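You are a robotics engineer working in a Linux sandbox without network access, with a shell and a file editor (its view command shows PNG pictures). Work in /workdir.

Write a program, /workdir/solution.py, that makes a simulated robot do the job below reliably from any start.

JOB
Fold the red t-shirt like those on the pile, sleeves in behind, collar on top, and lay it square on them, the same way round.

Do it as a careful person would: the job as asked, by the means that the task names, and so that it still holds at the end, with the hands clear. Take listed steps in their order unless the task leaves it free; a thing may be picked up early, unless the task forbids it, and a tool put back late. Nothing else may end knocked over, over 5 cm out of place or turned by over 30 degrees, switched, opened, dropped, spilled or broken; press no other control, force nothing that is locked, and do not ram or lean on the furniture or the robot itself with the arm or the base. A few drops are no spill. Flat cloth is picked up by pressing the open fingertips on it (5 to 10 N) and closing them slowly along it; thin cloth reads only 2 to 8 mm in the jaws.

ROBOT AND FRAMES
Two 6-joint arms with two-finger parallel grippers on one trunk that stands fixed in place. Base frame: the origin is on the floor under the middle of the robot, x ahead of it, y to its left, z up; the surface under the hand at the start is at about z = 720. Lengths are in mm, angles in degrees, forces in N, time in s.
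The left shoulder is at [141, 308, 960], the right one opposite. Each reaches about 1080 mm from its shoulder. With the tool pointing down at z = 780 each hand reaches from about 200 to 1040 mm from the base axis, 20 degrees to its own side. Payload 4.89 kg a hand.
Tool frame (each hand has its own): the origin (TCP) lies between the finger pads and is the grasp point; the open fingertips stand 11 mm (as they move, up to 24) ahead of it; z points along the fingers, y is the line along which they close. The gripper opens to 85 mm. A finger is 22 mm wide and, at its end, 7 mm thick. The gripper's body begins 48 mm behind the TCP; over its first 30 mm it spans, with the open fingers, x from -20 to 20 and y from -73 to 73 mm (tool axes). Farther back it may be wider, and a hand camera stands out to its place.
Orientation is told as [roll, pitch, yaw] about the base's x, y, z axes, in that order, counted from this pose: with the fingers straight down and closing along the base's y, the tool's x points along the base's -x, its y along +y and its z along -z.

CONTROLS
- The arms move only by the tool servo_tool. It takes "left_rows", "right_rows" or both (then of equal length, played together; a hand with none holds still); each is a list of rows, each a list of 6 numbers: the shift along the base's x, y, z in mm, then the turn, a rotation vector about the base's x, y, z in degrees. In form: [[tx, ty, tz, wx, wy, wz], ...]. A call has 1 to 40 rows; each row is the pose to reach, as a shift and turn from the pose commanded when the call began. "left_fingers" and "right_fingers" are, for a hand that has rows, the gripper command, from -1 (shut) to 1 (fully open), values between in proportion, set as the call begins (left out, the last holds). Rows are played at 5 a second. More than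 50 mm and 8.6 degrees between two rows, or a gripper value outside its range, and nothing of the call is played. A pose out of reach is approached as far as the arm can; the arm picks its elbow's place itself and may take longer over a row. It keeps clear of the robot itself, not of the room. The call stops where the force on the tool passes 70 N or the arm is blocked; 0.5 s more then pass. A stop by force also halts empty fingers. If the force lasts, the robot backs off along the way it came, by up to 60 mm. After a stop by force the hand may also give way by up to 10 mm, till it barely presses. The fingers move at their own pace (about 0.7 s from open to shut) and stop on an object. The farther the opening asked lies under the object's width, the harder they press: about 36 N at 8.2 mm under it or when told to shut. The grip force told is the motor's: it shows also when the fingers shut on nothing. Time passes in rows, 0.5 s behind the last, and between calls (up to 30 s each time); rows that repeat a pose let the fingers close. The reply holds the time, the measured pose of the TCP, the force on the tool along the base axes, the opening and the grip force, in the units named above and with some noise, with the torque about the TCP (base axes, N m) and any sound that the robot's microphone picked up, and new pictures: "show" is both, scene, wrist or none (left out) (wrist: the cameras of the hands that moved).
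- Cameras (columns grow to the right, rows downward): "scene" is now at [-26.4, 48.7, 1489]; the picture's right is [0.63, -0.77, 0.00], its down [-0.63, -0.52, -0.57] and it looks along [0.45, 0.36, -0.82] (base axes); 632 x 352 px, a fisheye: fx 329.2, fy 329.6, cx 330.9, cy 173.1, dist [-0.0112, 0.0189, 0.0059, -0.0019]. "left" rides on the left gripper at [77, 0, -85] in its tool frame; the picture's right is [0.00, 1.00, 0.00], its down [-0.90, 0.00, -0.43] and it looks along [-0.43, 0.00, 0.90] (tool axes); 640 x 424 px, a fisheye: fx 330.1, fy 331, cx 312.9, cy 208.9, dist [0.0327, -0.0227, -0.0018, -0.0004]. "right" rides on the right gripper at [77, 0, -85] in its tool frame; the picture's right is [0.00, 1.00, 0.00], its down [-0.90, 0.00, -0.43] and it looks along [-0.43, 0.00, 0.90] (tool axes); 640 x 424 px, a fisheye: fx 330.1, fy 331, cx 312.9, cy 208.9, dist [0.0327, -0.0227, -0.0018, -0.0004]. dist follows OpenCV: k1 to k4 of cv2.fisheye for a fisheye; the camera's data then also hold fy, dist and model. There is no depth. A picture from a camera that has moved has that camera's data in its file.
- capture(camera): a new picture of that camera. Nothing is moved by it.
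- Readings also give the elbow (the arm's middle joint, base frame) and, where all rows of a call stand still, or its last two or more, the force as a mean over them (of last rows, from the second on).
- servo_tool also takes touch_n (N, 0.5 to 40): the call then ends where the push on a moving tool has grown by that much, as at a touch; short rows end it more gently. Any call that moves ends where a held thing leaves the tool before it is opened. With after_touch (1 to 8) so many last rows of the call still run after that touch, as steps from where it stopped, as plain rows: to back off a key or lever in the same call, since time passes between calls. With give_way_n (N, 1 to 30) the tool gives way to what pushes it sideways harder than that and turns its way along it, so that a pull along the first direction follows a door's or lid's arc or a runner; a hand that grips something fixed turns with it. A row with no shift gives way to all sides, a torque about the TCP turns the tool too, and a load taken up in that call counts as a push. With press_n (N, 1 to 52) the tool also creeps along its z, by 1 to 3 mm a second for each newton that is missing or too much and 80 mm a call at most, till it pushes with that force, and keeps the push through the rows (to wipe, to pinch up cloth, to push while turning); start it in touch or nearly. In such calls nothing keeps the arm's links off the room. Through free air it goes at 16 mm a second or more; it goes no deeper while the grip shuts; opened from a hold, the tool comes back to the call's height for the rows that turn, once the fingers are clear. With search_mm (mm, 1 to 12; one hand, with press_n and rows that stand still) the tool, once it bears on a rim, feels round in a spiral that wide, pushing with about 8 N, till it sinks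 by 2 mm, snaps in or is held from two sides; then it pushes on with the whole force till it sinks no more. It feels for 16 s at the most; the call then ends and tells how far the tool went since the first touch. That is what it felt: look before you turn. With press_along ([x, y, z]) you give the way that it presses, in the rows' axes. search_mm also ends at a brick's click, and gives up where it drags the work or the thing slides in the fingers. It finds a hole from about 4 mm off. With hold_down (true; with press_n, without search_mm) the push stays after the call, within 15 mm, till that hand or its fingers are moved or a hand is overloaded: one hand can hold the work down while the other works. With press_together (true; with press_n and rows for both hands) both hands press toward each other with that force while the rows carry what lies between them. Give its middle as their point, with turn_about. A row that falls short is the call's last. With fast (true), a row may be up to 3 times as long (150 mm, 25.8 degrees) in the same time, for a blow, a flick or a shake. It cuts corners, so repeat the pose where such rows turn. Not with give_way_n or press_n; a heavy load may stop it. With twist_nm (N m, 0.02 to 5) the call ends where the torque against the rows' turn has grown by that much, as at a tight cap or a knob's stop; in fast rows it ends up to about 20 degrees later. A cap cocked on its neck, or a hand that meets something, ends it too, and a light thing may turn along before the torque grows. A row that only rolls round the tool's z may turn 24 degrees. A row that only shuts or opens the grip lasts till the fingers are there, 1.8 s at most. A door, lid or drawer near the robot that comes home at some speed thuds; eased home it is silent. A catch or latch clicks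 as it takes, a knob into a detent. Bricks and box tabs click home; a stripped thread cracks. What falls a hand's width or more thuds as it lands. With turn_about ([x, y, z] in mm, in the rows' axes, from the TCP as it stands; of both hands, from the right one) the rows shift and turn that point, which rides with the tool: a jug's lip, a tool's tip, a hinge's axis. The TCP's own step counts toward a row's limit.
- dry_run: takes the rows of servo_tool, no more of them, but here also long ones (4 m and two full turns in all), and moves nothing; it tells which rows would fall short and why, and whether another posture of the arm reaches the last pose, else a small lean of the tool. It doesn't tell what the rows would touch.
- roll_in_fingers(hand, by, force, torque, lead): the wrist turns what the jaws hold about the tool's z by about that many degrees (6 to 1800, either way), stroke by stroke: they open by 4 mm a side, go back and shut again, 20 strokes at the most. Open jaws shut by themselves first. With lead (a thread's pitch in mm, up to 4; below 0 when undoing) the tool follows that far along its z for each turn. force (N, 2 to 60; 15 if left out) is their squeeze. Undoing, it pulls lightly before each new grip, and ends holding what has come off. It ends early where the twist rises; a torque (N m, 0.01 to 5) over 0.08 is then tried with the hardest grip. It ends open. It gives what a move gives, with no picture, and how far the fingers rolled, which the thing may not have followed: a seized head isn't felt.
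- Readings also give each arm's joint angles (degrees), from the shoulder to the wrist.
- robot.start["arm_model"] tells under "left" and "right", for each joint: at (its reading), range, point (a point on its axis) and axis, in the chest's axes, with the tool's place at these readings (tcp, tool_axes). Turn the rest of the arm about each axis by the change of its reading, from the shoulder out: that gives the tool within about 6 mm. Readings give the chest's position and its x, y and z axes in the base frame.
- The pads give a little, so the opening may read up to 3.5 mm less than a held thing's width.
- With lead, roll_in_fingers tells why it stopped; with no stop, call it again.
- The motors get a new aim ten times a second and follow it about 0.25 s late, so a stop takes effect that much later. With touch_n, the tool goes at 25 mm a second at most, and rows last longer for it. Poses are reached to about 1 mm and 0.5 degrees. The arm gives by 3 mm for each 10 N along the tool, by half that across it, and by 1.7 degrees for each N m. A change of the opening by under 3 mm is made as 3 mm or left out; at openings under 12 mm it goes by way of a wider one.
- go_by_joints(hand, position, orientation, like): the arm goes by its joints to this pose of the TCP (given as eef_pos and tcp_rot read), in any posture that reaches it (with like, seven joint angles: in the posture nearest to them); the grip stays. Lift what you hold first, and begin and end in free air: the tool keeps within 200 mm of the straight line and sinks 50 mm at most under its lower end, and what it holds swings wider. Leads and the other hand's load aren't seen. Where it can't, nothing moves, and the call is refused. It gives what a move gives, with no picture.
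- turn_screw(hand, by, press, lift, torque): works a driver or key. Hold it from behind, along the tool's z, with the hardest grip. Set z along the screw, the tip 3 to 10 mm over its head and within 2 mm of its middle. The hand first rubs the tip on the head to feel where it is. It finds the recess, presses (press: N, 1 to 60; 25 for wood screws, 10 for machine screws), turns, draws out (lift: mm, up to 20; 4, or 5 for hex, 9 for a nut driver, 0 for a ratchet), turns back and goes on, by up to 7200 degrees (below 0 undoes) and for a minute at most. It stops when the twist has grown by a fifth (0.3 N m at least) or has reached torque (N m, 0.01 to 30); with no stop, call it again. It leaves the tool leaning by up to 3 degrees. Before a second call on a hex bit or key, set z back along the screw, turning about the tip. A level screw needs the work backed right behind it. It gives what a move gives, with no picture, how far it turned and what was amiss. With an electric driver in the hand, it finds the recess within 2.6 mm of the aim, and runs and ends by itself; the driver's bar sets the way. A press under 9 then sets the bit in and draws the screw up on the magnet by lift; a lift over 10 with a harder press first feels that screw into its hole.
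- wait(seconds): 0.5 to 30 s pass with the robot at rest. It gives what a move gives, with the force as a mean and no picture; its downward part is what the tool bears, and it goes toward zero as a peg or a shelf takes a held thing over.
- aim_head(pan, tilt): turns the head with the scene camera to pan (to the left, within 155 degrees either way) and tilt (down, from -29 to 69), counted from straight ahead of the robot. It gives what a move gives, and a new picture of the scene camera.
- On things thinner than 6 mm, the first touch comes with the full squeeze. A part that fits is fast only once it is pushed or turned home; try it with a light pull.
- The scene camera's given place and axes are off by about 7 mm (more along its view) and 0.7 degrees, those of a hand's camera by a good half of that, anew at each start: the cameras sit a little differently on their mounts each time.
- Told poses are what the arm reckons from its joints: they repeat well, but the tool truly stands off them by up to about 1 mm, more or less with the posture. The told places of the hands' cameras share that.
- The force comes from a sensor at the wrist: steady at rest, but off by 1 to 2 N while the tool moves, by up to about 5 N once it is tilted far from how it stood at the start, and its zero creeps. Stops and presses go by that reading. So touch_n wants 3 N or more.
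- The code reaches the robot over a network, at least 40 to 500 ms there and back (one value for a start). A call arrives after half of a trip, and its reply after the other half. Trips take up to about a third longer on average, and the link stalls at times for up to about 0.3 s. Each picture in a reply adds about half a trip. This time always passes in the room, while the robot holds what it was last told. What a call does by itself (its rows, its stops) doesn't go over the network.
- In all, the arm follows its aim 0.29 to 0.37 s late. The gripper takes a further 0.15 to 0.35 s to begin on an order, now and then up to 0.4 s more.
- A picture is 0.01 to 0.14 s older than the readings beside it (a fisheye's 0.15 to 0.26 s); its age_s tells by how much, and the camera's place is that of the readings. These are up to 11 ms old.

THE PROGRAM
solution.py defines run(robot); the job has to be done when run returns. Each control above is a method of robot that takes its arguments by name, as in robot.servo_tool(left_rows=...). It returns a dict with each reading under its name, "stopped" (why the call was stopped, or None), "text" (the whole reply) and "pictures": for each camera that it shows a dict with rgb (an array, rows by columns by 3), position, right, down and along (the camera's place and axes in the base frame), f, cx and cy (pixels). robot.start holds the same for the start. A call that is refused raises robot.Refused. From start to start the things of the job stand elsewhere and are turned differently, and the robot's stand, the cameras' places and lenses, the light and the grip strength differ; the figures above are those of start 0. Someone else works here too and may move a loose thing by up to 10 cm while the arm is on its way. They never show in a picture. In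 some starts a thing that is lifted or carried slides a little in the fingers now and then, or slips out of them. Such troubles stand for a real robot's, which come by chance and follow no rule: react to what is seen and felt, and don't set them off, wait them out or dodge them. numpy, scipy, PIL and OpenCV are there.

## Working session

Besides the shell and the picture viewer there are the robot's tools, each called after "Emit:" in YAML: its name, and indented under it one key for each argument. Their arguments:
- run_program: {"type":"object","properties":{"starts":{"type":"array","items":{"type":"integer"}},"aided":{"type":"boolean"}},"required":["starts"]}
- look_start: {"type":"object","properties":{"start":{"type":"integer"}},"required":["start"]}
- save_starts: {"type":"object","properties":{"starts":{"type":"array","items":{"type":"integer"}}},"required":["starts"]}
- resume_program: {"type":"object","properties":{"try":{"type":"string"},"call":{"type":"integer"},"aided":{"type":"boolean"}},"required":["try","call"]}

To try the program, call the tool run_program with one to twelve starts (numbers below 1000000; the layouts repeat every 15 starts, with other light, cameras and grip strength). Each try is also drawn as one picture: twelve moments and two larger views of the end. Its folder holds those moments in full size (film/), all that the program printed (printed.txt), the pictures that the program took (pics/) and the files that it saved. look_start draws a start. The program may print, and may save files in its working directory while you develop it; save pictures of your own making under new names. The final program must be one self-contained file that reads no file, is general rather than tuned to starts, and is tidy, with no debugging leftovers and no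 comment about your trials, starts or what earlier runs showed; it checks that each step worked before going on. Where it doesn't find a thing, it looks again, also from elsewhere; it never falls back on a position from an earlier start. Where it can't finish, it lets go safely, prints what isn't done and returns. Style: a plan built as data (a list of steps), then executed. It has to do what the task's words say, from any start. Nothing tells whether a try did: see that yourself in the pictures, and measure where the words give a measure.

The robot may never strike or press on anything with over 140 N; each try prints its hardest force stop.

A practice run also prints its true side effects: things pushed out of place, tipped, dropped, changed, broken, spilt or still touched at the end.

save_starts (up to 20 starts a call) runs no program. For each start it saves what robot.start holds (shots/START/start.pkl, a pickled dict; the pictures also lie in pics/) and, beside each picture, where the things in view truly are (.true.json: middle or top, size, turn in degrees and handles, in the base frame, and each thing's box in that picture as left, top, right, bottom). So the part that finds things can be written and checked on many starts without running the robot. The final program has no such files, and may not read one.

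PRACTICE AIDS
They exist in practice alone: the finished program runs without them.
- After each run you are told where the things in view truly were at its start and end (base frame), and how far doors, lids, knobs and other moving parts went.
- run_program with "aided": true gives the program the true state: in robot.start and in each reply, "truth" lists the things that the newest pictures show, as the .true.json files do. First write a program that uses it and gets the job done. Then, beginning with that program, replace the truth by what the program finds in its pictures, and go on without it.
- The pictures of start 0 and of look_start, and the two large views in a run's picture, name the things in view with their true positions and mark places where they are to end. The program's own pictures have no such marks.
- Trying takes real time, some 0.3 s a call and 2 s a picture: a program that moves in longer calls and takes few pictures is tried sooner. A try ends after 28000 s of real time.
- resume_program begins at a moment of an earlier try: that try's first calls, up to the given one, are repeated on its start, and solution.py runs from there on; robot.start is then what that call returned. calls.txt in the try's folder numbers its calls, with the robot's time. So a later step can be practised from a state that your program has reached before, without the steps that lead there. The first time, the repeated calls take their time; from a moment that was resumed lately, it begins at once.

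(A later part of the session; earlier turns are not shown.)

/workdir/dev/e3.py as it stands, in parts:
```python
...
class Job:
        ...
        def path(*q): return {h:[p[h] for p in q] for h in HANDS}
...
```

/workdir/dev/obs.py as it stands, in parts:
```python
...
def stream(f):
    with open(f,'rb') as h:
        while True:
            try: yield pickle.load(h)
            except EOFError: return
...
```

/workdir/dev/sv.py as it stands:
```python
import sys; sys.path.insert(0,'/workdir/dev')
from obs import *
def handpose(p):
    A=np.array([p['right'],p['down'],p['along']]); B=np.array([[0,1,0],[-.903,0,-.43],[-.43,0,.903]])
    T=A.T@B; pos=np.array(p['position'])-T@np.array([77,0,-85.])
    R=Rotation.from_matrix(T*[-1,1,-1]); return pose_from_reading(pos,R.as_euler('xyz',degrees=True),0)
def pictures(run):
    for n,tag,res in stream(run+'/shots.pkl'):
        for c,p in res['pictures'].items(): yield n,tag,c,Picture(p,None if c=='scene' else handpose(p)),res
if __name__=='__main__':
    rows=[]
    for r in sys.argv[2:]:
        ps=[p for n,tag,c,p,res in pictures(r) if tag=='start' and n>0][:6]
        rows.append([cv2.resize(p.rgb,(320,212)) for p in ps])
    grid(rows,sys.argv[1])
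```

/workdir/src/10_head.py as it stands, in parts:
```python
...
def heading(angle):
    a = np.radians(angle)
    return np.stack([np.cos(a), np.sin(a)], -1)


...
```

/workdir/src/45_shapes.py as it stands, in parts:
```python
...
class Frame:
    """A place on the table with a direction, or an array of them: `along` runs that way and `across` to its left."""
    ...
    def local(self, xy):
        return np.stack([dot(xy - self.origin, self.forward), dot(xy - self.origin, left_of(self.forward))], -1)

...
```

```bash
cd /workdir && cat > dev/k22.py <<'E'
import sys,re,ast; sys.path.insert(0,'/workdir/dev')
from sv import *
for r in sys.argv[1:]:
    print(r); last=None
    for n,tag,res in stream(f'runs/{r}/shots.pkl'):
        T={k:t for t in res.get('truth') or [] for k in ('red t','teal','yellow t') if k in t['name']}
        if 'red t' not in T or T['red t']['centre'][2]<765: continue
        s=str({k:(t['centre'][:2],t.get('yaw')) for k,t in T.items()})
        if s==last: continue
        last=s; ref=T.get('teal') or T.get('yellow t'); o=''
        if ref:
            F=Frame(ref['centre'][:2],heading(ref['yaw']+90)); o=' '.join(f"{k[:3]} {F.local(np.array(t['centre'][:2])).round()}" for k,t in T.items())+f" neck {F.local(np.array(T['red t']['neck'][:2])).round()}"
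        print('  ',n,tag[:6],s,'|',o)
E
python3 dev/k22.py 026_start62 026_start71 025_start38 025_start56; ls runs/026_start71 runs/026_start71/film
```

```text
026_start62
   137 shove_ {'red t': ([557.0, -381.0], None)} | 
   147 shove_ {'red t': ([363.0, -679.0], None)} | 
026_start71
   145 shove_ {'red t': ([440.0, -462.0], None)} | 
   154 shove_ {'red t': ([319.0, -665.0], None)} | 
   162 shove_ {'red t': ([233.0, -809.0], None)} | 
   170 shove_ {'red t': ([146.0, -768.0], None)} | 
025_start38
   150 shove_ {'red t': ([498.0, -376.0], None)} | 
   163 shove_ {'red t': ([443.0, -489.0], None)} | 
   174 shove_ {'red t': ([234.0, -657.0], None)} | 
   180 take_o {'red t': ([234.0, -657.0], None), 'teal': ([249.0, -653.0], -115.0), 'yellow t': ([259.0, -639.0], -114.0)} | red [-12. -10.] tea [0. 0.] yel [ 3. 17.] neck [108. -26.]
025_start56
   156 shove_ {'red t': ([379.0, -438.0], None)} | 
   164 shove_ {'red t': ([288.0, -771.0], None)} | 
   172 shove_ {'red t': ([262.0, -775.0], None)} | 
   180 shove_ {'red t': ([162.0, -767.0], None)} | 
runs/026_start71:
calls.txt
film
film.png
log.txt
obs.pkl
pics
printed.txt
shots.pkl
solution.py

runs/026_start71/film:
00_0s.png
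01_22s.png
02_50s.png
03_70s.png
04_96s.png
05_117s.png
06_154s.png
07_188s.png
08_237s.png
09_282s.png
10_360s.png
11_403s.png
```

View /workdir/runs/026_start71/film.png

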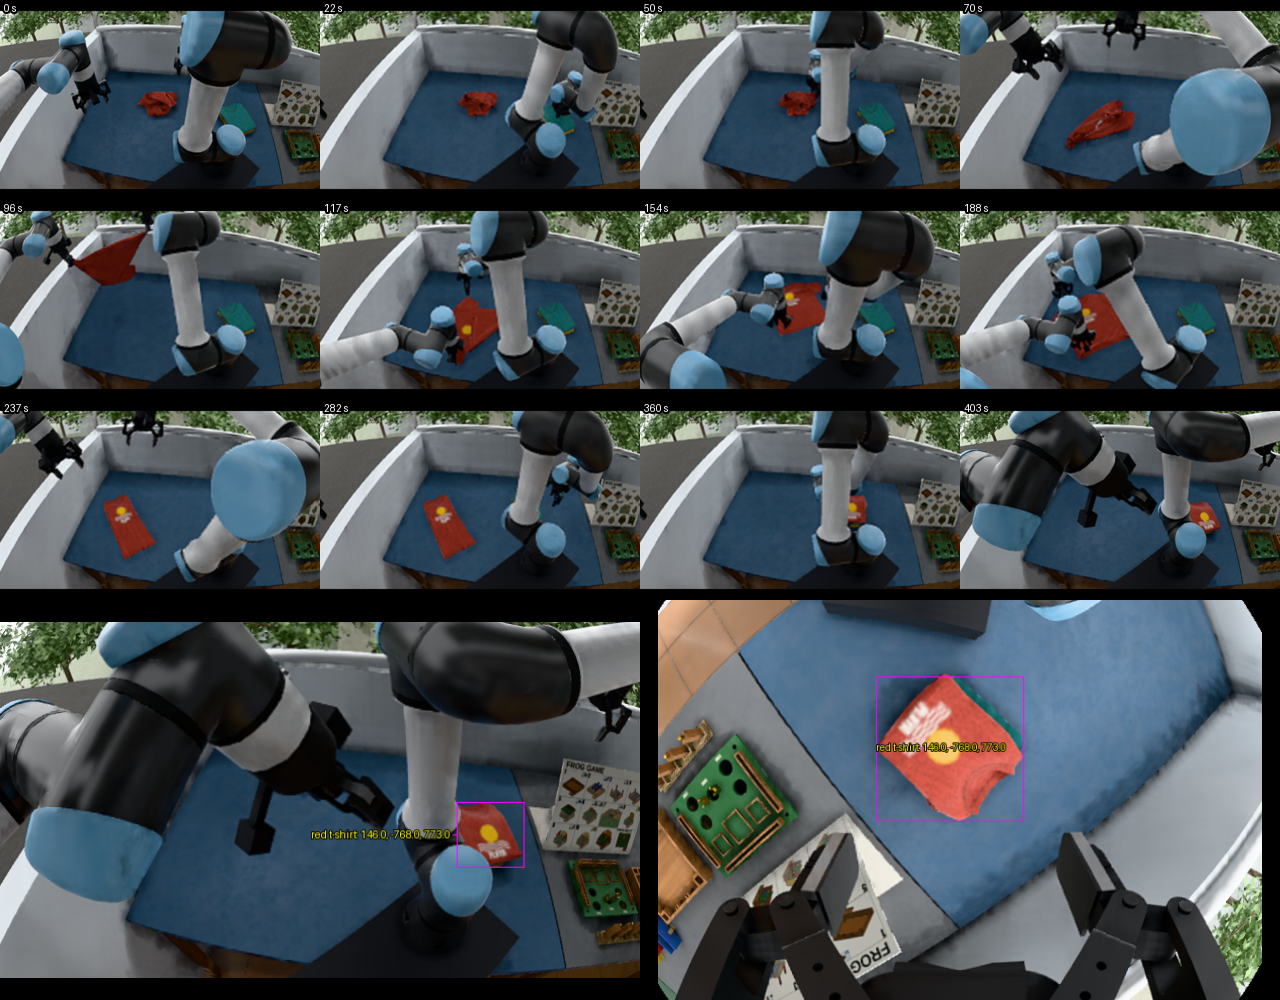

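```bash
cd /workdir && wc -l src/* && cat src/10_head* src/20_arm* src/30_motion*
```

```text
  127 src/10_head.py
  149 src/20_arm.py
  106 src/30_motion.py
  127 src/40_vision.py
  211 src/45_shapes.py
  198 src/50_eyes.py
  318 src/60_handling.py
  362 src/70_job.py
 1598 total
"""Fold a crumpled red t-shirt and lay it square on the pile of folded ones.

Lengths are in mm and angles in degrees, in the robot's base frame. A hand's pose is
[x, y, z, yaw, lean x, lean y]: the lean is how far, and which way, the fingers point off the vertical.
"""
import collections
import contextlib
import copy
import itertools

import cv2
import numpy as np
from scipy import ndimage, optimize
from scipy.spatial import cKDTree
from scipy.spatial.transform import Rotation

HANDS = ("left", "right")
TABLE = 720.0            # about the height of the work surface
WALL_TOP = 1060.0        # the walls behind the mat and to its left are this high
CLUTTER_TOP = 830.0      # to its right lie things up to this height, and behind them stands a card that leans back
PLATE_FRONT = 170.0      # the plate that carries the arms ends here ...
PLATE_SIDE = 580.0       # ... and here,
PLATE_TOP = 800.0        # and is this high
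LOOK_Z = 1220.0          # the hands look down from this height
HOVER_Z = 850.0          # and travel no lower than this
OPEN = 85.0              # the jaws' widest opening
FINGER = 22.0            # a finger's width


class Trouble(Exception):
    """A step did not work out."""


class Missed(Trouble):
    """The shirt was not picked up, so the step can be begun again."""


class NoRoom(Trouble):
    """The hands can't make this move."""


def other(hand):
    return HANDS[hand == "left"]


# ---------------------------------------------------------------- geometry

def norm(v):
    return np.sqrt(dot(v, v))


def unit(v):
    v = np.asarray(v, float)
    return v / (norm(v)[..., None] + 1e-9)


def heading(angle):
    a = np.radians(angle)
    return np.stack([np.cos(a), np.sin(a)], -1)


def bearing(v):
    v = np.asarray(v)
    return np.degrees(np.arctan2(v[..., 1], v[..., 0]))


def left_of(v):
    v = np.asarray(v)
    return np.stack([-v[..., 1], v[..., 0]], -1)


def dot(a, b):
    return np.einsum("...i,...i", a, b)


def wrap(angle, period=360.0):
    return (angle + period / 2) % period - period / 2


def pose(xy, z, yaw, lean=(0.0, 0.0)):
    """A pose, or an array of them if any argument is an array."""
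    xy, lean = np.asarray(xy, float), np.asarray(lean, float)
    return np.stack(np.broadcast_arrays(xy[..., 0], xy[..., 1], z, yaw, lean[..., 0], lean[..., 1]), -1)


def raised(p, z):
    return pose(p[..., :2], z, p[..., 3], p[..., 4:])


def finer(way):
    """Waypoints with more put in between."""
    return np.vstack([*np.linspace(way[:-1], way[1:], 4, endpoint=False, axis=1), way[-1]])


def tool_axes(p):
    """The tool's x, y and z at a pose, as the columns of a matrix."""
    way, (cos, sin) = unit(p[..., 4:]), np.split(heading(norm(p[..., 4:])), 2, -1)
    tilt = np.concatenate([(cos - 1) * way, sin], -1)
    level = [np.concatenate([v, 0 * sin], -1) + dot(v, way)[..., None] * tilt
             for v in (-heading(p[..., 3]), heading(p[..., 3] + 90))]
    return np.stack([*level, np.concatenate([sin * way, -cos], -1)], -1)


def tips_of(p, opening=0.0):
    """The place between the fingertips at a pose."""
    return p[..., :3] + fingertip_reach(opening) * tool_axes(p)[..., 2]


def with_tips_at(xy, z, yaw, lean=(0.0, 0.0), opening=0.0):
    p = pose(xy, z, yaw, lean)
    p[..., :3] += p[..., :3] - tips_of(p, opening)
    return p


def pose_from_reading(position, angles, yaw_near):
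    turn = Rotation.from_euler("xyz", angles, degrees=True)
    down = turn.apply([0, 0, -1])
    lean = unit(down[:2]) * np.degrees(np.arccos(np.clip(-down[2], -1, 1)))
    upright = Rotation.from_rotvec([lean[1], -lean[0], 0], degrees=True).inv() * turn
    yaw = bearing(upright.apply([1, 0, 0]))
    return pose(position[:2], position[2], yaw_near + wrap(yaw - yaw_near), lean)


def fingertip_reach(opening):
    """How far the fingertips stand ahead of the TCP."""
    return 24.0 - 13.0 * (opening / OPEN) ** 2


# ---------------------------------------------------------------- arms

class Arm:
    """Where an arm's parts are for a given hand pose, in the elbow-up posture."""

    HAND_BALLS = np.array([[0, 0, 0, 22], [0, 38, -55, 32], [0, -38, -55, 32], [0, 0, -110, 45],
                           [77, 0, -95, 35], [0, 0, -175, 42], [0, 0, -252, 47]], float)
    RADII = np.r_[HAND_BALLS[:, 3], 50, 62, 66, 66, 66, 85, 85, 85, 85, 93]

    def __init__(self, model, chest):
        at = np.array(model["point"], float)
        self.base = at[0] + chest
        self.side = np.sign(at[0, 1])
        axis = np.array(model["axis"][1], float)
        self.offset = abs((at[5] - at[0]) @ axis)
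        in_plane = at - np.outer(at @ axis, axis)
        self.upper, self.fore = norm(in_plane[3] - in_plane[1]), norm(in_plane[4] - in_plane[3])
        self.wrist = norm(at[6] - at[5]) / np.sqrt(2)
        self.tool = self.wrist + norm(np.array(model["tcp"]) - at[6])

    def azimuth(self, xy):
        """The direction of the arm's plane with the wrist over this place."""
        v = np.asarray(xy) - self.base[:2]
        return bearing(v) + self.side * np.degrees(np.arcsin(self.offset / np.maximum(norm(v), self.offset)))

    def balls(self, p):
        """The middles of balls that cover hand and arm, and the room left before the arm's limits."""
        axes = tool_axes(p)
        hand = p[..., None, :3] + self.HAND_BALLS[:, :3] @ np.swapaxes(axes, -1, -2)
        along = axes[..., 2]
        knuckle = p[..., :3] - self.tool * along
        azimuth = self.azimuth(knuckle[..., :2])
        flat = np.zeros(azimuth.shape + (1,))
        out = np.concatenate([heading(azimuth), flat], -1)
        across = np.concatenate([heading(azimuth + 90), flat], -1)
        link = unit(np.cross(along, across))
        inner = knuckle - self.wrist * link
        outer = inner + self.side * self.offset * across
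        u, h = dot(outer - self.base, out), outer[..., 2] - self.base[2]
        span = np.hypot(u, h)
        rise = np.arctan2(h, u) + np.arccos(np.clip((self.upper ** 2 + span ** 2 - self.fore ** 2)
                                                    / (2 * self.upper * span + 1e-9), -1, 1))
        elbow = self.base + self.upper * (out * np.cos(rise)[..., None] + np.sin(rise)[..., None] * [0, 0, 1])
        beside = -self.side * self.offset * across
        arm = np.stack([inner, outer] + [outer + (elbow - outer) * s for s in (0.25, 0.5, 0.75, 1.0)]
                       + [self.base + beside + (elbow - self.base) * s for s in (1.0, 0.67, 0.33, 0.0)], -2)
        roll = np.degrees(np.arctan2(dot(np.cross(link, axes[..., 0]), along), -dot(link, axes[..., 0])))
        rough = p[..., 3] - azimuth
        roll = rough + wrap(roll - rough)
        room = np.minimum.reduce([self.upper + self.fore - 15 - span, span - 150, u - 90, 3 * (168 - abs(roll)),
                                  3 * (68 - np.degrees(np.arcsin(np.minimum(abs(dot(along, across)), 1))))])
        return np.concatenate([hand, arm], -2), room

    def leaning_to_reach(self, poses):
        """Poses with the hand leaning about its fingertips, outward or inward, as far as it takes to be within reach."""
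        p = np.array(poses, float).reshape(-1, 6)
        far, tips, short = norm(p[:, :2] - self.base[:2]) > 450, tips_of(p), np.arange(len(p))
        step = np.where(far, 4, -4)[:, None] * unit(p[:, :2] - self.base[:2])
        for turn in range(18):
            short = short[(self.balls(p[short])[1] < 12) & (norm(p[short, 4:]) < 60) & (far[short] | (turn < 4))]
            if not len(short):
                break
            p[short, 4:] += step[short]
            p[short, :3] += tips[short] - tips_of(p[short])
        return p.reshape(np.shape(poses))


class Room:
    """The mat, what stands round it and the pile on it: how much room they leave for hands and cloth."""

    def __init__(self, arms):
        self.arms = arms
        self.middle = np.array([600.0, 0.0])
        self.mat = self.pile = None
        self.pile_top = TABLE

    def set_mat(self, mat):
        """Keep the mat, facing across its short way and away from the robot."""
        across = mat.forward if mat.size[0] < mat.size[1] else left_of(mat.forward)
        self.mat, self.middle = mat.facing(across * dot(across, mat.origin)), mat.origin

    def on_mat(self, xy):
        """How far a place lies inside the part of the mat that is in front of the robot."""
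        return np.minimum(-self.mat.distance(xy), np.maximum(xy[..., 0] - PLATE_FRONT, abs(xy[..., 1]) - PLATE_SIDE))

    def for_cloth(self, xy):
        """The distance from a place to the nearest thing that cloth should not lie on."""
        return np.minimum(self.on_mat(xy), self.pile.distance(xy) - 25)

    def floor(self, xy):
        """The highest thing that open fingers may meet at this place."""
        return self.pile_top if self.pile is not None and self.pile.distance(xy) < 65 else TABLE

    def rest_pose(self, hand, aside=0.0):
        arm = self.arms[hand]
        azimuth = bearing(self.middle - arm.base[:2]) + 45 * arm.side + aside
        return pose(arm.base[:2] + 430 * heading(azimuth), LOOK_Z, azimuth)

    def free(self, points):
        """The distance from points to the robot's plate and to what stands round the mat."""
        x, y, z = np.moveaxis(points, -1, 0)
        plate = np.maximum.reduce([x - PLATE_FRONT, abs(y) - PLATE_SIDE, z - PLATE_TOP])
        if self.mat is None:
            return plate
        (back, end), (along, across) = self.mat.size / 2, np.moveaxis(self.mat.local(points[..., :2]), -1, 0)
        clutter = np.minimum(z - CLUTTER_TOP, 0.45 * (z - TABLE) - 0.89 * (along - 20))
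        round_mat = np.minimum.reduce([back - along, end - across, np.maximum(end + across, clutter)])
        return np.minimum(plate, np.maximum(round_mat, z - WALL_TOP))

    def _round_arm(self, balls):
        margins = np.r_[np.full(7, 8), np.full(5, 12)]
        room = (self.free(balls[..., :12, :]) - Arm.RADII[:12] - margins).min(-1)
        table = (balls[..., 1:, 2] - Arm.RADII[1:]).min(-1) - TABLE
        return np.minimum(room, 4 * table)

    def for_hands(self, poses):
        """The least room that the hands' poses leave, to the arms' limits, the walls and each other. A hand with none rests."""
        (left, left_reach), (right, right_reach) = (self.arms[hand].balls(poses.get(hand, self.rest_pose(hand))) for hand in HANDS)
        gaps = norm(left[..., :, None, :] - right[..., None, :, :]) - Arm.RADII[:, None] - Arm.RADII
        return np.min(np.broadcast_arrays(left_reach, right_reach, self._round_arm(left), self._round_arm(right),
                                          gaps.min((-1, -2)) - 10), 0)

    def for_two(self, places, z, period=180, parted=0.0):
        """The room for two hands over two places, turned along the line between them, for both ways to share them."""
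        rooms = []
        for hands in (HANDS, HANDS[::-1]):
            poses = {}
            for hand, xy, facing in zip(hands, places, places[::-1]):
                azimuth = self.arms[hand].azimuth(xy)
                poses[hand] = pose(xy, z, azimuth + wrap(bearing(facing - xy) - azimuth, period), parted * unit(facing - xy))
                if z > HOVER_Z:
                    poses[hand] = self.arms[hand].leaning_to_reach(poses[hand])
            rooms.append(self.for_hands(poses))
        return np.array(rooms)

    def for_lift(self, stations):
        """Like for_two, for hands close together across a folded shirt, through stations of (frame, how far along, height)."""
        return np.min(np.broadcast_arrays(*(self.for_two([frame.at(along, 68), frame.at(along, -68)], z, 360, 8 * (z > HOVER_Z))
                                            for frame, along, z in stations)), 0)

    def places(self, step=40.0, turn=15.0):
        """Places on the free part of the mat, each with every direction."""
        ticks = np.arange(-640.0, 641.0, step)
        xy = self.middle + np.stack(np.meshgrid(ticks, ticks), -1).reshape(-1, 2)
        xy = xy[self.for_cloth(xy) > 100]
        angles = np.arange(-180.0, 180.0, turn)
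        return np.repeat(xy, len(angles), 0), np.tile(angles, len(xy))


# ---------------------------------------------------------------- motion

class Hands:
    """Moves the two hands through poses and keeps their latest readings."""

    def __init__(self, robot):
        self.robot, self.reading = robot, robot.start
        chest = np.array(robot.start["chest position"], float)
        self.arms = {hand: Arm(robot.start["arm_model"][hand], chest) for hand in HANDS}
        self.room = Room(self.arms)
        self.at = {hand: self.measured(hand) for hand in HANDS}

    def measured(self, hand):
        joints = self.reading[hand + "_joint angles"]
        return pose_from_reading(self.reading[hand + "_eef_pos"], self.reading[hand + "_tcp_rot"],
                                 self.arms[hand].side * (joints[6] - joints[0]))

    def opening(self, hand):
        return self.reading[hand + "_gripper_width"]

    def rows(self, paths, speed, spin):
        """Poses at five a second along the paths, which have equally many waypoints."""
        ways = {hand: np.vstack([self.at[hand], path]) for hand, path in paths.items()}
        legs = np.stack([np.diff(way, axis=0) for way in ways.values()])
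        turns = np.hypot(legs[..., 3], norm(legs[..., 4:]))
        times = np.maximum(norm(legs[..., :3]) / speed, turns / spin).max(0) * 5
        times = np.r_[0, np.cumsum(np.where(times < 0.01, 1.0, times))]
        ticks = np.linspace(0, times[-1], int(np.ceil(times[-1] - 1e-6)) + 1)[1:]
        return {hand: np.stack([np.interp(ticks, times, part) for part in way.T], -1) for hand, way in ways.items()}

    def steps_to(self, hand, poses):
        """Poses as the shifts and turns that lead to them from where the hand is."""
        origin = self.at[hand]
        turn = Rotation.from_matrix(tool_axes(poses) @ tool_axes(origin).T).as_rotvec(degrees=True)
        return np.c_[poses[:, :3] - origin[:3], turn].round(3).tolist()

    def can_follow(self, paths):
        reply = self.robot.dry_run(**{hand + "_rows": self.steps_to(hand, path) for hand, path in paths.items()})
        return "would fall short" not in reply["text"]

    def move(self, paths, speed=240.0, spin=35.0, grips=None, **options):
        """Move along waypoints. Tells whether the move went to its end."""
        return self.play(self.rows(paths, speed, spin), grips, **options)

    def play(self, rows, grips=None, **options):
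        count, first = len(next(iter(rows.values()))), 0
        while first < count:
            turned = np.max([abs(way[first:first + 40, 3] - self.at[hand][3]) for hand, way in rows.items()], 0)
            last = first + int(np.sum(np.maximum.accumulate(turned) < 160))
            call = dict(options)
            for hand, way in rows.items():
                call[hand + "_rows"] = self.steps_to(hand, way[first:last])
            for hand, opening in (grips or {}).items():
                call[hand + "_fingers"] = 2 * opening / OPEN - 1
            self.reading, grips = self.robot.servo_tool(**call), None
            astray = False
            for hand, way in rows.items():
                off = self.measured(hand) - way[last - 1]
                lost = norm(off[:3]) > 15 or norm(off[3:]) > 5
                pressed = "press_n" in options
                self.at[hand] = self.measured(hand) if lost or pressed or self.reading["stopped"] else way[last - 1]
                astray |= lost and not pressed
            if astray or self.reading["stopped"]:
                return False
            first = last
        return True

    def grip(self, grips, **options):
        self.move({hand: [self.at[hand]] for hand in grips}, grips=grips, **options)

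    def swing(self, hand, start, goal, heights=(HOVER_Z, np.inf)):
        """Waypoints from one pose to another: to a height within bounds, round the arm's base and on to the goal."""
        arm = self.arms[hand]
        ends = [raised(p, np.clip(p[2], *heights)) for p in (start, goal)]
        share = np.linspace(0, 1, 7)
        way = ends[0] + np.outer(share, ends[1] - ends[0])
        radial = np.array([p[:2] - arm.base[:2] for p in ends])
        way[:, :2] = arm.base[:2] + (np.interp(share, (0, 1), norm(radial))[:, None]
                                     * heading(np.interp(share, (0, 1), bearing(radial))))
        way[1:-1] = arm.leaning_to_reach(way[1:-1])
        return np.vstack([way, goal])

    def travel(self, goals, grips=None):
        """Bring empty hands to poses, by the route that keeps them clearest. A hand with none rests."""
        rest = {hand: self.room.rest_pose(hand) for hand in HANDS}
        goals = {**rest, **goals}
        routes = [[goals], *([{hand: goals[hand]} for hand in order] for order in (HANDS, HANDS[::-1])),
                  *([{b: rest[b]}, {a: goals[a]}, {b: goals[b]}] for a, b in (HANDS, HANDS[::-1])), [rest, goals]]
        options = []
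        for route, heights in itertools.product(routes, ((HOVER_Z, np.inf), (1000.0, np.inf), (HOVER_Z, HOVER_Z))):
            at, legs, rooms = dict(self.at), [], []
            for stage in route:
                legs.append({hand: self.swing(hand, at[hand], goal, heights) for hand, goal in stage.items()})
                rooms += [*self.room.for_hands({**at, **{hand: finer([at[hand], *way]) for hand, way in legs[-1].items()}})]
                at.update(stage)
            options.append((np.sum(np.minimum(np.array(rooms) - 10, 0) ** 2) + 30 * len(legs), min(rooms), legs))
            if min(rooms) > 10:
                break
        _, room, legs = min(options, key=lambda option: option[0])
        if room < min(rooms[0], rooms[-1], 0) - 10:
            raise NoRoom("the hands have no clear way there")
        for leg in legs:
            opening = {hand: width for hand, width in (grips or {}).items() if hand in leg}
            if not self.move(leg, speed=400, spin=80, grips=opening, fast=True):
                raise Trouble("an arm did not get where it was sent")
```

```bash
cd /workdir && cat src/60_handling*
```

```text
# ---------------------------------------------------------------- handling cloth

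def fold_track(line, height, back, drag, resting):
    """The fingertips' track for a fold on the mat: up till the flap hangs free, then down over the flap.

    `line` stands on the fold and faces the part that is to end on top. The fold comes to lie `drag` behind it.
    """
    rise, fall = np.linspace(0, 1, 4), np.linspace(0, 1, 7)
    return pose(line.at(np.r_[back * rise, back - (back + drag) * fall]),
                TABLE + np.r_[height * rise, height + (resting - height) * fall],
                bearing(line.forward) + 90, np.outer(np.r_[0 * rise, fall], line.forward))


def lift_track(line, goal, floor):
    """The fingertips' track that lifts the shirt by its cross fold, on this line, and drapes it over the pile."""
    rise, cross, fall = np.linspace(0, 1, 4), np.r_[np.linspace(0, 1, 6)[1:], 1, 1], np.linspace(0, 1, 10)
    rim, hang = goal.size[0] / 2, goal.size[0] - 25
    yaw, turn = bearing(line.forward) + 90, wrap(bearing(goal.forward) - bearing(line.forward))
    lifted, over = line.at(190), goal.at(rim + 40)
    return np.vstack([pose(line.at(190 * rise), TABLE + (hang + 28) * rise, yaw),
                      pose(lifted + np.outer(cross, over - lifted), floor + 20 + hang, yaw + turn * cross),
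                      pose(goal.at(rim + 40 - (2 * rim + 13) * fall), floor + hang + 10 - (hang - 12) * fall, yaw + turn,
                           np.outer(fall, goal.forward))])


def leaving(p, direction):
    """Waypoints from a pose out over the edge that was held there, and up."""
    return p + np.array([np.r_[40 * direction, up, 0, 0, 0] for up in (0, 45)])


class Shove:
    """A push that slides the pile along an arc toward a place, or an array of such pushes.

    The open fingers bear on the side of the lowest shirt. They steer the pile so long as the arc is wide.
    """

    RADIUS = 400.0
    LEANS = (18.0, 9.0, 0.0)    # a hand that leans stays clear of a shirt that juts out on top

    def __init__(self, pile, place):
        aim, chord = bearing(place - pile.origin), norm(place - pile.origin)
        side = np.round(wrap(aim - bearing(pile.forward)) / 90)
        way = bearing(pile.forward) + 90 * side
        askew = wrap(aim - way)
        bend = np.sign(askew) * np.minimum(abs(askew), np.degrees(chord / (2 * self.RADIUS)))
        self.length = chord * np.cos(np.radians(askew - bend)) / np.sinc(bend / 180)
        gone, bent = (np.multiply.outer(np.linspace(0, 1, 7), whole) for whole in (self.length, bend))
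        middles = Frame(pile.origin, heading(way + bent)).at(gone * np.sinc(bent / 180))
        self.piles = Rectangle(middles, heading(bearing(pile.forward) + 2 * bent), *pile.size)
        self.way = way + 2 * bent
        self.edges = Frame(middles - np.where(side % 2, *pile.size[::-1])[..., None] / 2 * heading(self.way), heading(self.way))

    @classmethod
    def choices(cls):
        """Places in the pile's frame to which one push takes it."""
        side, length, bend = np.meshgrid(np.arange(0, 360, 90), np.arange(40.0, 481.0, 40.0), np.linspace(-0.9, 0.9, 5))
        return (length[..., None] * heading(side + bend * np.degrees(length / (2 * cls.RADIUS)))).reshape(-1, 2)

    def clearance(self, free):
        """The least that a measure of free ground comes to along the push: round the pile, and at the fingers."""
        rim = self.piles.local_corners()
        rim = np.vstack([rim, (rim + np.roll(rim, 1, 0)) / 2])
        return np.min([*(free(self.piles.at(*point)) for point in rim), free(self.edges.at(-45)) - 50], (0, 1))

    def paths(self, room, loaded):
        """Each way for a hand to come up to the pile, push it and draw back, as (room, hand, path)."""
        stations, gap = [0, *range(7), 6], np.r_[30, np.zeros(7), 30].reshape(-1, *[1] * self.length.ndim)
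        edges, way = self.edges[stations], self.way[stations]
        for hand, lean, turn in itertools.product(HANDS, self.LEANS[:2 if loaded else 3], (180, 0)):
            ahead, up = FINGER / 2 * heading(lean)
            azimuth = room.arms[hand].azimuth(edges.origin[3])
            yaw = way - way[3] + azimuth + wrap(way[3] + turn - azimuth)
            path = with_tips_at(edges.at(-ahead - gap), TABLE + 4 + up, yaw, lean * edges.forward, OPEN)
            yield room.for_hands({hand: path}).min(0), hand, path

    def room_both_ways(self, room):
        """The least room that a hand has for this push and for the one that brings the pile back, loaded."""
        back = Shove(self.piles[-1], self.piles[0].origin)
        return np.min([np.max([option[0] for option in shove.paths(room, shove is back)], 0) for shove in (self, back)], 0)


class Handling:
    """Pinches cloth up, drapes it and lets go of it."""

    TILT = 28.0     # how far the fingers lean as they lay an edge down
    ASKEW = 10.0    # leaning farther toward one finger, the other one misses the cloth

    def __init__(self, hands, eyes):
        self.hands, self.eyes, self.room, self.arms = hands, eyes, hands.room, hands.arms
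        self.taken = {}

    def either_way(self, hand, path):
        """A path as it is for the two ways round that a hand can hold the same thing."""
        azimuth = self.arms[hand].azimuth(path[0, :2])
        nearer = azimuth + wrap(path[0, 3] - azimuth, 180)
        return [path + [0, 0, 0, yaw - path[0, 3], 0, 0] for yaw in (nearer, nearer - np.copysign(180, nearer - azimuth))]

    def shares(self, *paths):
        """Every way to give each path to a hand, as (merit, room, paths by hand); the best comes first."""
        options = []
        for hands in itertools.permutations(HANDS, len(paths)):
            for ways in itertools.product(*map(self.either_way, hands, paths)):
                given, awkward, room = {}, 0.0, np.inf
                for hand, way in zip(hands, ways):
                    arm = self.arms[hand]
                    given[hand] = arm.leaning_to_reach(way)
                    extra_lean = norm(given[hand][:, 4:] - way[:, 4:])
                    awkward += (0.03 * abs(way[0, 3] - arm.azimuth(way[0, :2])) + 0.002 * norm(way[0, :2] - arm.base[:2])
                                + 1.5 * extra_lean[0] + 0.2 * extra_lean.max())
                    askew = abs(given[hand][0, 4:] @ heading(way[0, 3] + 90))
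                    room = min(room, 8 * (self.ASKEW - askew))
                room = min(room, self.room.for_hands(given).min())
                options.append((min(room, 35) + 2 * min(room - 8, 0) - awkward, room, given))
        return sorted(options, key=lambda option: -option[0])

    def hover(self, poses, opening):
        """Bring the open fingers over these poses."""
        if any(abs(self.room.pile.distance(p[:2])) < opening / 2 + 8 for p in poses.values()):
            raise NoRoom("the fingers would straddle the pile's edge")
        self.hands.travel({hand: raised(p, self.room.floor(p[:2]) + fingertip_reach(opening) + 70) for hand, p in poses.items()},
                          grips=dict.fromkeys(poses, opening))

    def pinch(self, poses, shirt, opening):
        """From above these poses, press the open fingertips on the cloth and shut them."""
        hands, lowest = self.hands, TABLE + fingertip_reach(opening)
        if any(self.eyes.has_moved(shirt, hand) for hand in poses):
            raise Missed("the shirt has been moved")
        hands.move({hand: [raised(p, hands.at[hand][2] - 46)] for hand, p in poses.items()})
        for hand, p in poses.items():
            hands.move({hand: [raised(p, lowest - 4)]}, speed=25, touch_n=6)
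        self.taken = {hand: raised(hands.at[hand], max(hands.at[hand][2], lowest + 3)) for hand in poses}
        if not hands.move({hand: [p] for hand, p in self.taken.items()}, grips=dict.fromkeys(poses, 0.0)):
            hands.grip(dict.fromkeys(poses, 0.0))
        if min(map(hands.opening, poses)) < 1.0:
            raise Missed("the fingers shut on nothing")

    def carry(self, paths, speed):
        if not self.hands.move(paths, speed) or min(map(self.hands.opening, paths)) < 0.5:
            raise Trouble("a move with the shirt was stopped, or the shirt slipped")

    def let_go(self, direction, opening):
        """Open the fingers and brush them out over the edge that they held, which flattens it."""
        paths = {}
        for hand in self.taken:
            at = self.hands.at[hand]
            paths[hand] = [at] * 4 + [*self.arms[hand].leaning_to_reach(leaving(at, direction))]
        self.taken = {}
        if not self.hands.move(paths, speed=160, grips=dict.fromkeys(paths, opening)):
            self.put_down()

    def put_down(self):
        """After a mishap: lower what the hands hold to where they took it, let go and rise."""
        hands = self.hands
        if any(norm(hands.at[hand][:3] - p[:3]) > 20 for hand, p in self.taken.items()):
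            hands.move({hand: [raised(hands.at[hand], max(hands.at[hand][2], HOVER_Z)), raised(p, HOVER_Z + 50), raised(p, p[2] + 40)]
                        for hand, p in self.taken.items()}, speed=160)
        self.taken = {}
        for hand in HANDS:
            at = hands.at[hand]
            hands.move({hand: [at] * 5 + [raised(at, max(at[2], HOVER_Z + 50))]}, speed=160, grips={hand: 50.0})

    def lay_out(self, shirt, grip, yaw, side):
        """Lift the shirt by one place and draw that toward one side of the mat. Gives a frame there that faces along it."""
        room = self.room
        end, angle = room.places()
        way = heading(angle)
        cloth = np.min([room.for_cloth(end - back * way) - wide
                        for back, wide in ((-80, 30), (0, 60), (150, 120), (300, 140), (430, 110), (560, 30))], 0)
        end, angle, way, cloth = (part[cloth > min(cloth.max() - 30, -10)] for part in (end, angle, way, cloth))
        both = np.min([room.for_two([end + 75 * way, end - 410 * way], z).max(0) for z in (TABLE + 24, HOVER_Z + 100)], 0)
        best = None
        for hand, arm in self.arms.items():
            last = pose(end, TABLE + 32, arm.azimuth(end) + wrap(angle - arm.azimuth(end), 180))
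            high = arm.leaning_to_reach(pose(end - 540 * way, TABLE + 540, last[:, 3]))
            down = arm.leaning_to_reach(np.linspace(high, pose(end - 70 * way, TABLE + 50, last[:, 3]), 5))
            rooms = np.min([cloth, both, room.for_hands({hand: last}), room.for_hands({hand: down}).min(0) + 20], 0)
            for (first,) in self.either_way(hand, pose([grip], TABLE + 24, yaw)):
                first = arm.leaning_to_reach(first)
                score = (np.minimum(rooms, 40) + 2 * min(room.for_hands({hand: first}) - 10, 0) - 0.02 * norm(high[:, :2] - grip)
                         - 0.03 * abs(last[:, 3] - first[3]) - 0.1 * norm(high[:, 4:]) - 2 * norm(first[4:]) + 35 * side * way[:, 1])
                i = np.argmax(score)
                if best is None or score[i] > best[0]:
                    best = score[i], hand, first, down[:, i], last[i], way[i]
        _, hand, first, down, last, way = best
        if room.for_hands({hand: first}) < -10:
            raise NoRoom("no hand gets at this place")
        self.hover({hand: first}, 45)
        self.pinch({hand: first}, shirt, 45)
        up = self.hands.swing(hand, raised(self.hands.at[hand], 900), down[0])
        self.carry({hand: np.vstack([up, down[0], down, last])}, 240)
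        self.let_go(way, 45)
        return Frame(last[:2], -way)

    def spread(self, shirt, grips, span, drop, wanted, may_flip=True):
        """Lift the shirt by two places, pull it taut between them and draw it out on the mat.

        `span` is about how far apart they will be and `drop` how far the shirt hangs.
        `wanted` rates frames on the held edge that face along the shirt. Gives the frame chosen.
        """
        along = np.r_[np.linspace(drop + 70, 60, 7), 0, -40, -40]
        heights = TABLE + np.r_[np.linspace(drop + 60, 50, 7), 30, 24, 75]
        options = [(merit, Pair(self.arms, {hand: path[0] for hand, path in given.items()}))
                   for merit, room, given in self.shares(*[pose([xy], TABLE + 24, yaw) for xy, yaw in grips]) if room > -3][:4]
        landings = [(merit, pair, *self.landing(pair, shirt, span, along, heights, wanted, may_flip)) for merit, pair in options]
        if not any(np.isfinite(landing[2]) for landing in landings):
            raise NoRoom("the hands have no room to lift the shirt by both places")
        _, pair, _, frame, angle = max(landings, key=lambda landing: landing[0] / 2 + landing[2])
        hands = self.hands
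        self.hover(pair.first, 40)
        self.pinch(pair.first, shirt, 40)
        self.carry(pair.lifted(frame.at(along[0]), heights[0], angle, np.linspace(0, 1, 5)), 240)
        pull = heading(angle) * max(span + 35 - pair.gap, 30) / 2
        hands.move({hand: [hands.at[hand] + np.r_[arm.side * pull, 0, 0, 0, 0]] for hand, arm in self.arms.items()},
                   speed=50, touch_n=3.5)
        width = norm(tips_of(hands.at["left"]) - tips_of(hands.at["right"])) - 16
        self.carry(pair.at(frame.at(along[:-2]), heights[:-2], angle, width), 220)
        self.let_go(-frame.forward, 45)
        return frame

    def landing(self, pair, shirt, span, along, heights, wanted, may_flip):
        """Where best to draw out the shirt that this pair of hands holds: a score, the frame and the hands' line."""
        room, run = self.room, along[0]
        lying = np.copysign(1, dot(shirt.points.mean(0) - pair.middle, heading(pair.angle - 90)))
        end, angle = room.places(20.0, 7.5)
        line = 90 + wrap(angle + 90 * lying - 90, 180 if may_flip else 360)
        frame = Frame(end, heading(angle))
        cloth = np.min([room.for_cloth(frame.at(back, wide * side)) for side in (-1, 0, 1) for back, wide
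                        in ((-35, span / 2), (run * 0.3, 200), (run * 0.6, 250), (run - 70, 200), (run, 130))], 0)
        cloth[abs(line - 90) > 100] = -np.inf
        keep = np.flatnonzero(cloth > min(cloth.max() - 30, -15))
        frame, line, cloth = (part[keep[::len(keep) // 3000 + 1]] for part in (frame, line, cloth))
        drawn = [pair.at(frame.at(back), z, line, span) for back, z in zip(along, heights)]
        lifted = [pair.lifted(frame.at(run), heights[0], line, share) for share in np.linspace(0, 1, 5)]
        clear = np.min([room.for_hands(poses) for poses in lifted + drawn], 0)
        score = (np.minimum(np.minimum(cloth, clear + 25), 35) + 2 * np.minimum(clear - 5, 0) + wanted(frame)
                 - 0.03 * abs(line - 90) - 0.02 * abs(line - pair.angle) - 0.01 * norm(frame.at(run) - pair.middle))
        for hand in HANDS:
            lean = norm(drawn[0][hand][:, 4:])
            score -= 0.1 * lean + 0.4 * np.maximum(lean - 25, 0) + 2 * norm(drawn[-2][hand][:, 4:])
        i = np.argmax(np.where(clear > -10, score, -np.inf))
        return score[i] if clear[i] > -10 else -np.inf, frame[i], line[i]

    def ways_along(self, track, span, stretch=0.0):
        """The hands' paths for holding a ridge `span` apart and stretching it a little, with their room; the best come first.

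        The track's lean is a share of TILT. Where the hands need room they tilt less, lean apart or lean to one side.
        """
        track = np.vstack([track, leaving(track[-1], -unit(track[-1, 4:]))])
        along, lifted = heading(track[:, 3]), np.arange(len(track))[:, None] > 0
        aside = along * np.interp(np.arange(len(track)), (0, len(track) / 2), (0, 1))[:, None]
        apart, options = (span + stretch * lifted) / 2, []
        for sway in (0, 12, -12):
            for share, parted in itertools.product((1.0, 0.5, 0.0), (0, 8, 16)):
                lean = np.where(lifted, share, 1) * self.TILT * track[:, 4:] + sway * aside
                merit, room, given = self.shares(*(with_tips_at(track[:, :2] + side * apart * along, track[:, 2], track[:, 3],
                                                                lean - side * parted * along * lifted) for side in (1, -1)))[0]
                options.append((merit + 12 * share - parted - abs(sway) / 2, room, given))
            if not -120 < max(room for _, room, _ in options) < 5:
                break
        return [option[1:] for option in sorted(options, key=lambda option: -option[0])]

    def follow(self, shirt, opening, track, *hold):
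        """Pinch up a ridge with both hands, take it along a track and let go of it."""
        for room, given in self.ways_along(track, *hold)[:4]:
            if room > -15:
                first = {hand: path[0] for hand, path in given.items()}
                self.hover(first, opening)
                if self.hands.can_follow(given):
                    self.pinch(first, shirt, opening)
                    self.carry({hand: path[1:-2] for hand, path in given.items()}, 135)
                    return self.let_go(-unit(track[-1, 4:]), 30)
        raise NoRoom("the hands have no room for this fold")

    def push(self, shove, loaded):
        """Slide the pile over the mat, with or without the red shirt on it. Gives about where that has left it."""
        hands = self.hands
        room, hand, path = max(shove.paths(self.room, loaded), key=lambda option: min(option[0], 15))
        if room < -10:
            raise NoRoom("no hand gets behind the pile")
        hands.travel({hand: raised(path[0], HOVER_Z)}, grips={hand: OPEN})
        hands.move({hand: [raised(path[0], path[0, 2] + 45)]})
        if hands.move({hand: path[:1]}, speed=25, touch_n=6):
            hands.move({hand: path[1:-1]}, speed=25, touch_n=15)
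        at = hands.at[hand]
        back = at + path[-1] - path[-2]
        hands.move({hand: [back, raised(back, HOVER_Z)]}, speed=160)
        return shove.piles[np.argmin(norm(path[1:-1, :2] - at[:2]))]

    def feel_height(self, xy, above):
        """The height at which shut fingertips meet something as they come down on a place."""
        (hand, (p,)), = self.shares(with_tips_at([xy], above, bearing(xy)))[0][2].items()
        self.hands.travel({hand: p}, grips={hand: 0.0})
        touched = not self.hands.move({hand: [p - [0, 0, above - TABLE - 10, 0, 0, 0]]}, speed=9, touch_n=3.5)
        height = tips_of(self.hands.at[hand])[2]
        self.hands.move({hand: [p]})
        if not touched:
            raise Trouble("the pile is not where it was seen")
        return height + 1


class Pair:
    """Two hands that hold the cloth and move as one."""

    def __init__(self, arms, first):
        self.arms, self.first = arms, first
        between = first["left"][:2] - first["right"][:2]
        self.middle, self.gap, self.angle = first["right"][:2] + between / 2, norm(between), 90 + wrap(bearing(between) - 90)

    def at(self, middle, z, angle, width):
        return {hand: arm.leaning_to_reach(pose(middle + arm.side * width / 2 * heading(angle), z, self.first[hand][3] + angle - self.angle))
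                for hand, arm in self.arms.items()}

    def lifted(self, middle, z, angle, share):
        """The poses at some share of the way from where the cloth was taken up to this place."""
        return self.at(self.middle + (middle - self.middle) * np.asarray(share)[..., None], np.interp(share, (0, 0.7), (HOVER_Z, z)),
                       self.angle + (angle - self.angle) * share, self.gap - 10)
```

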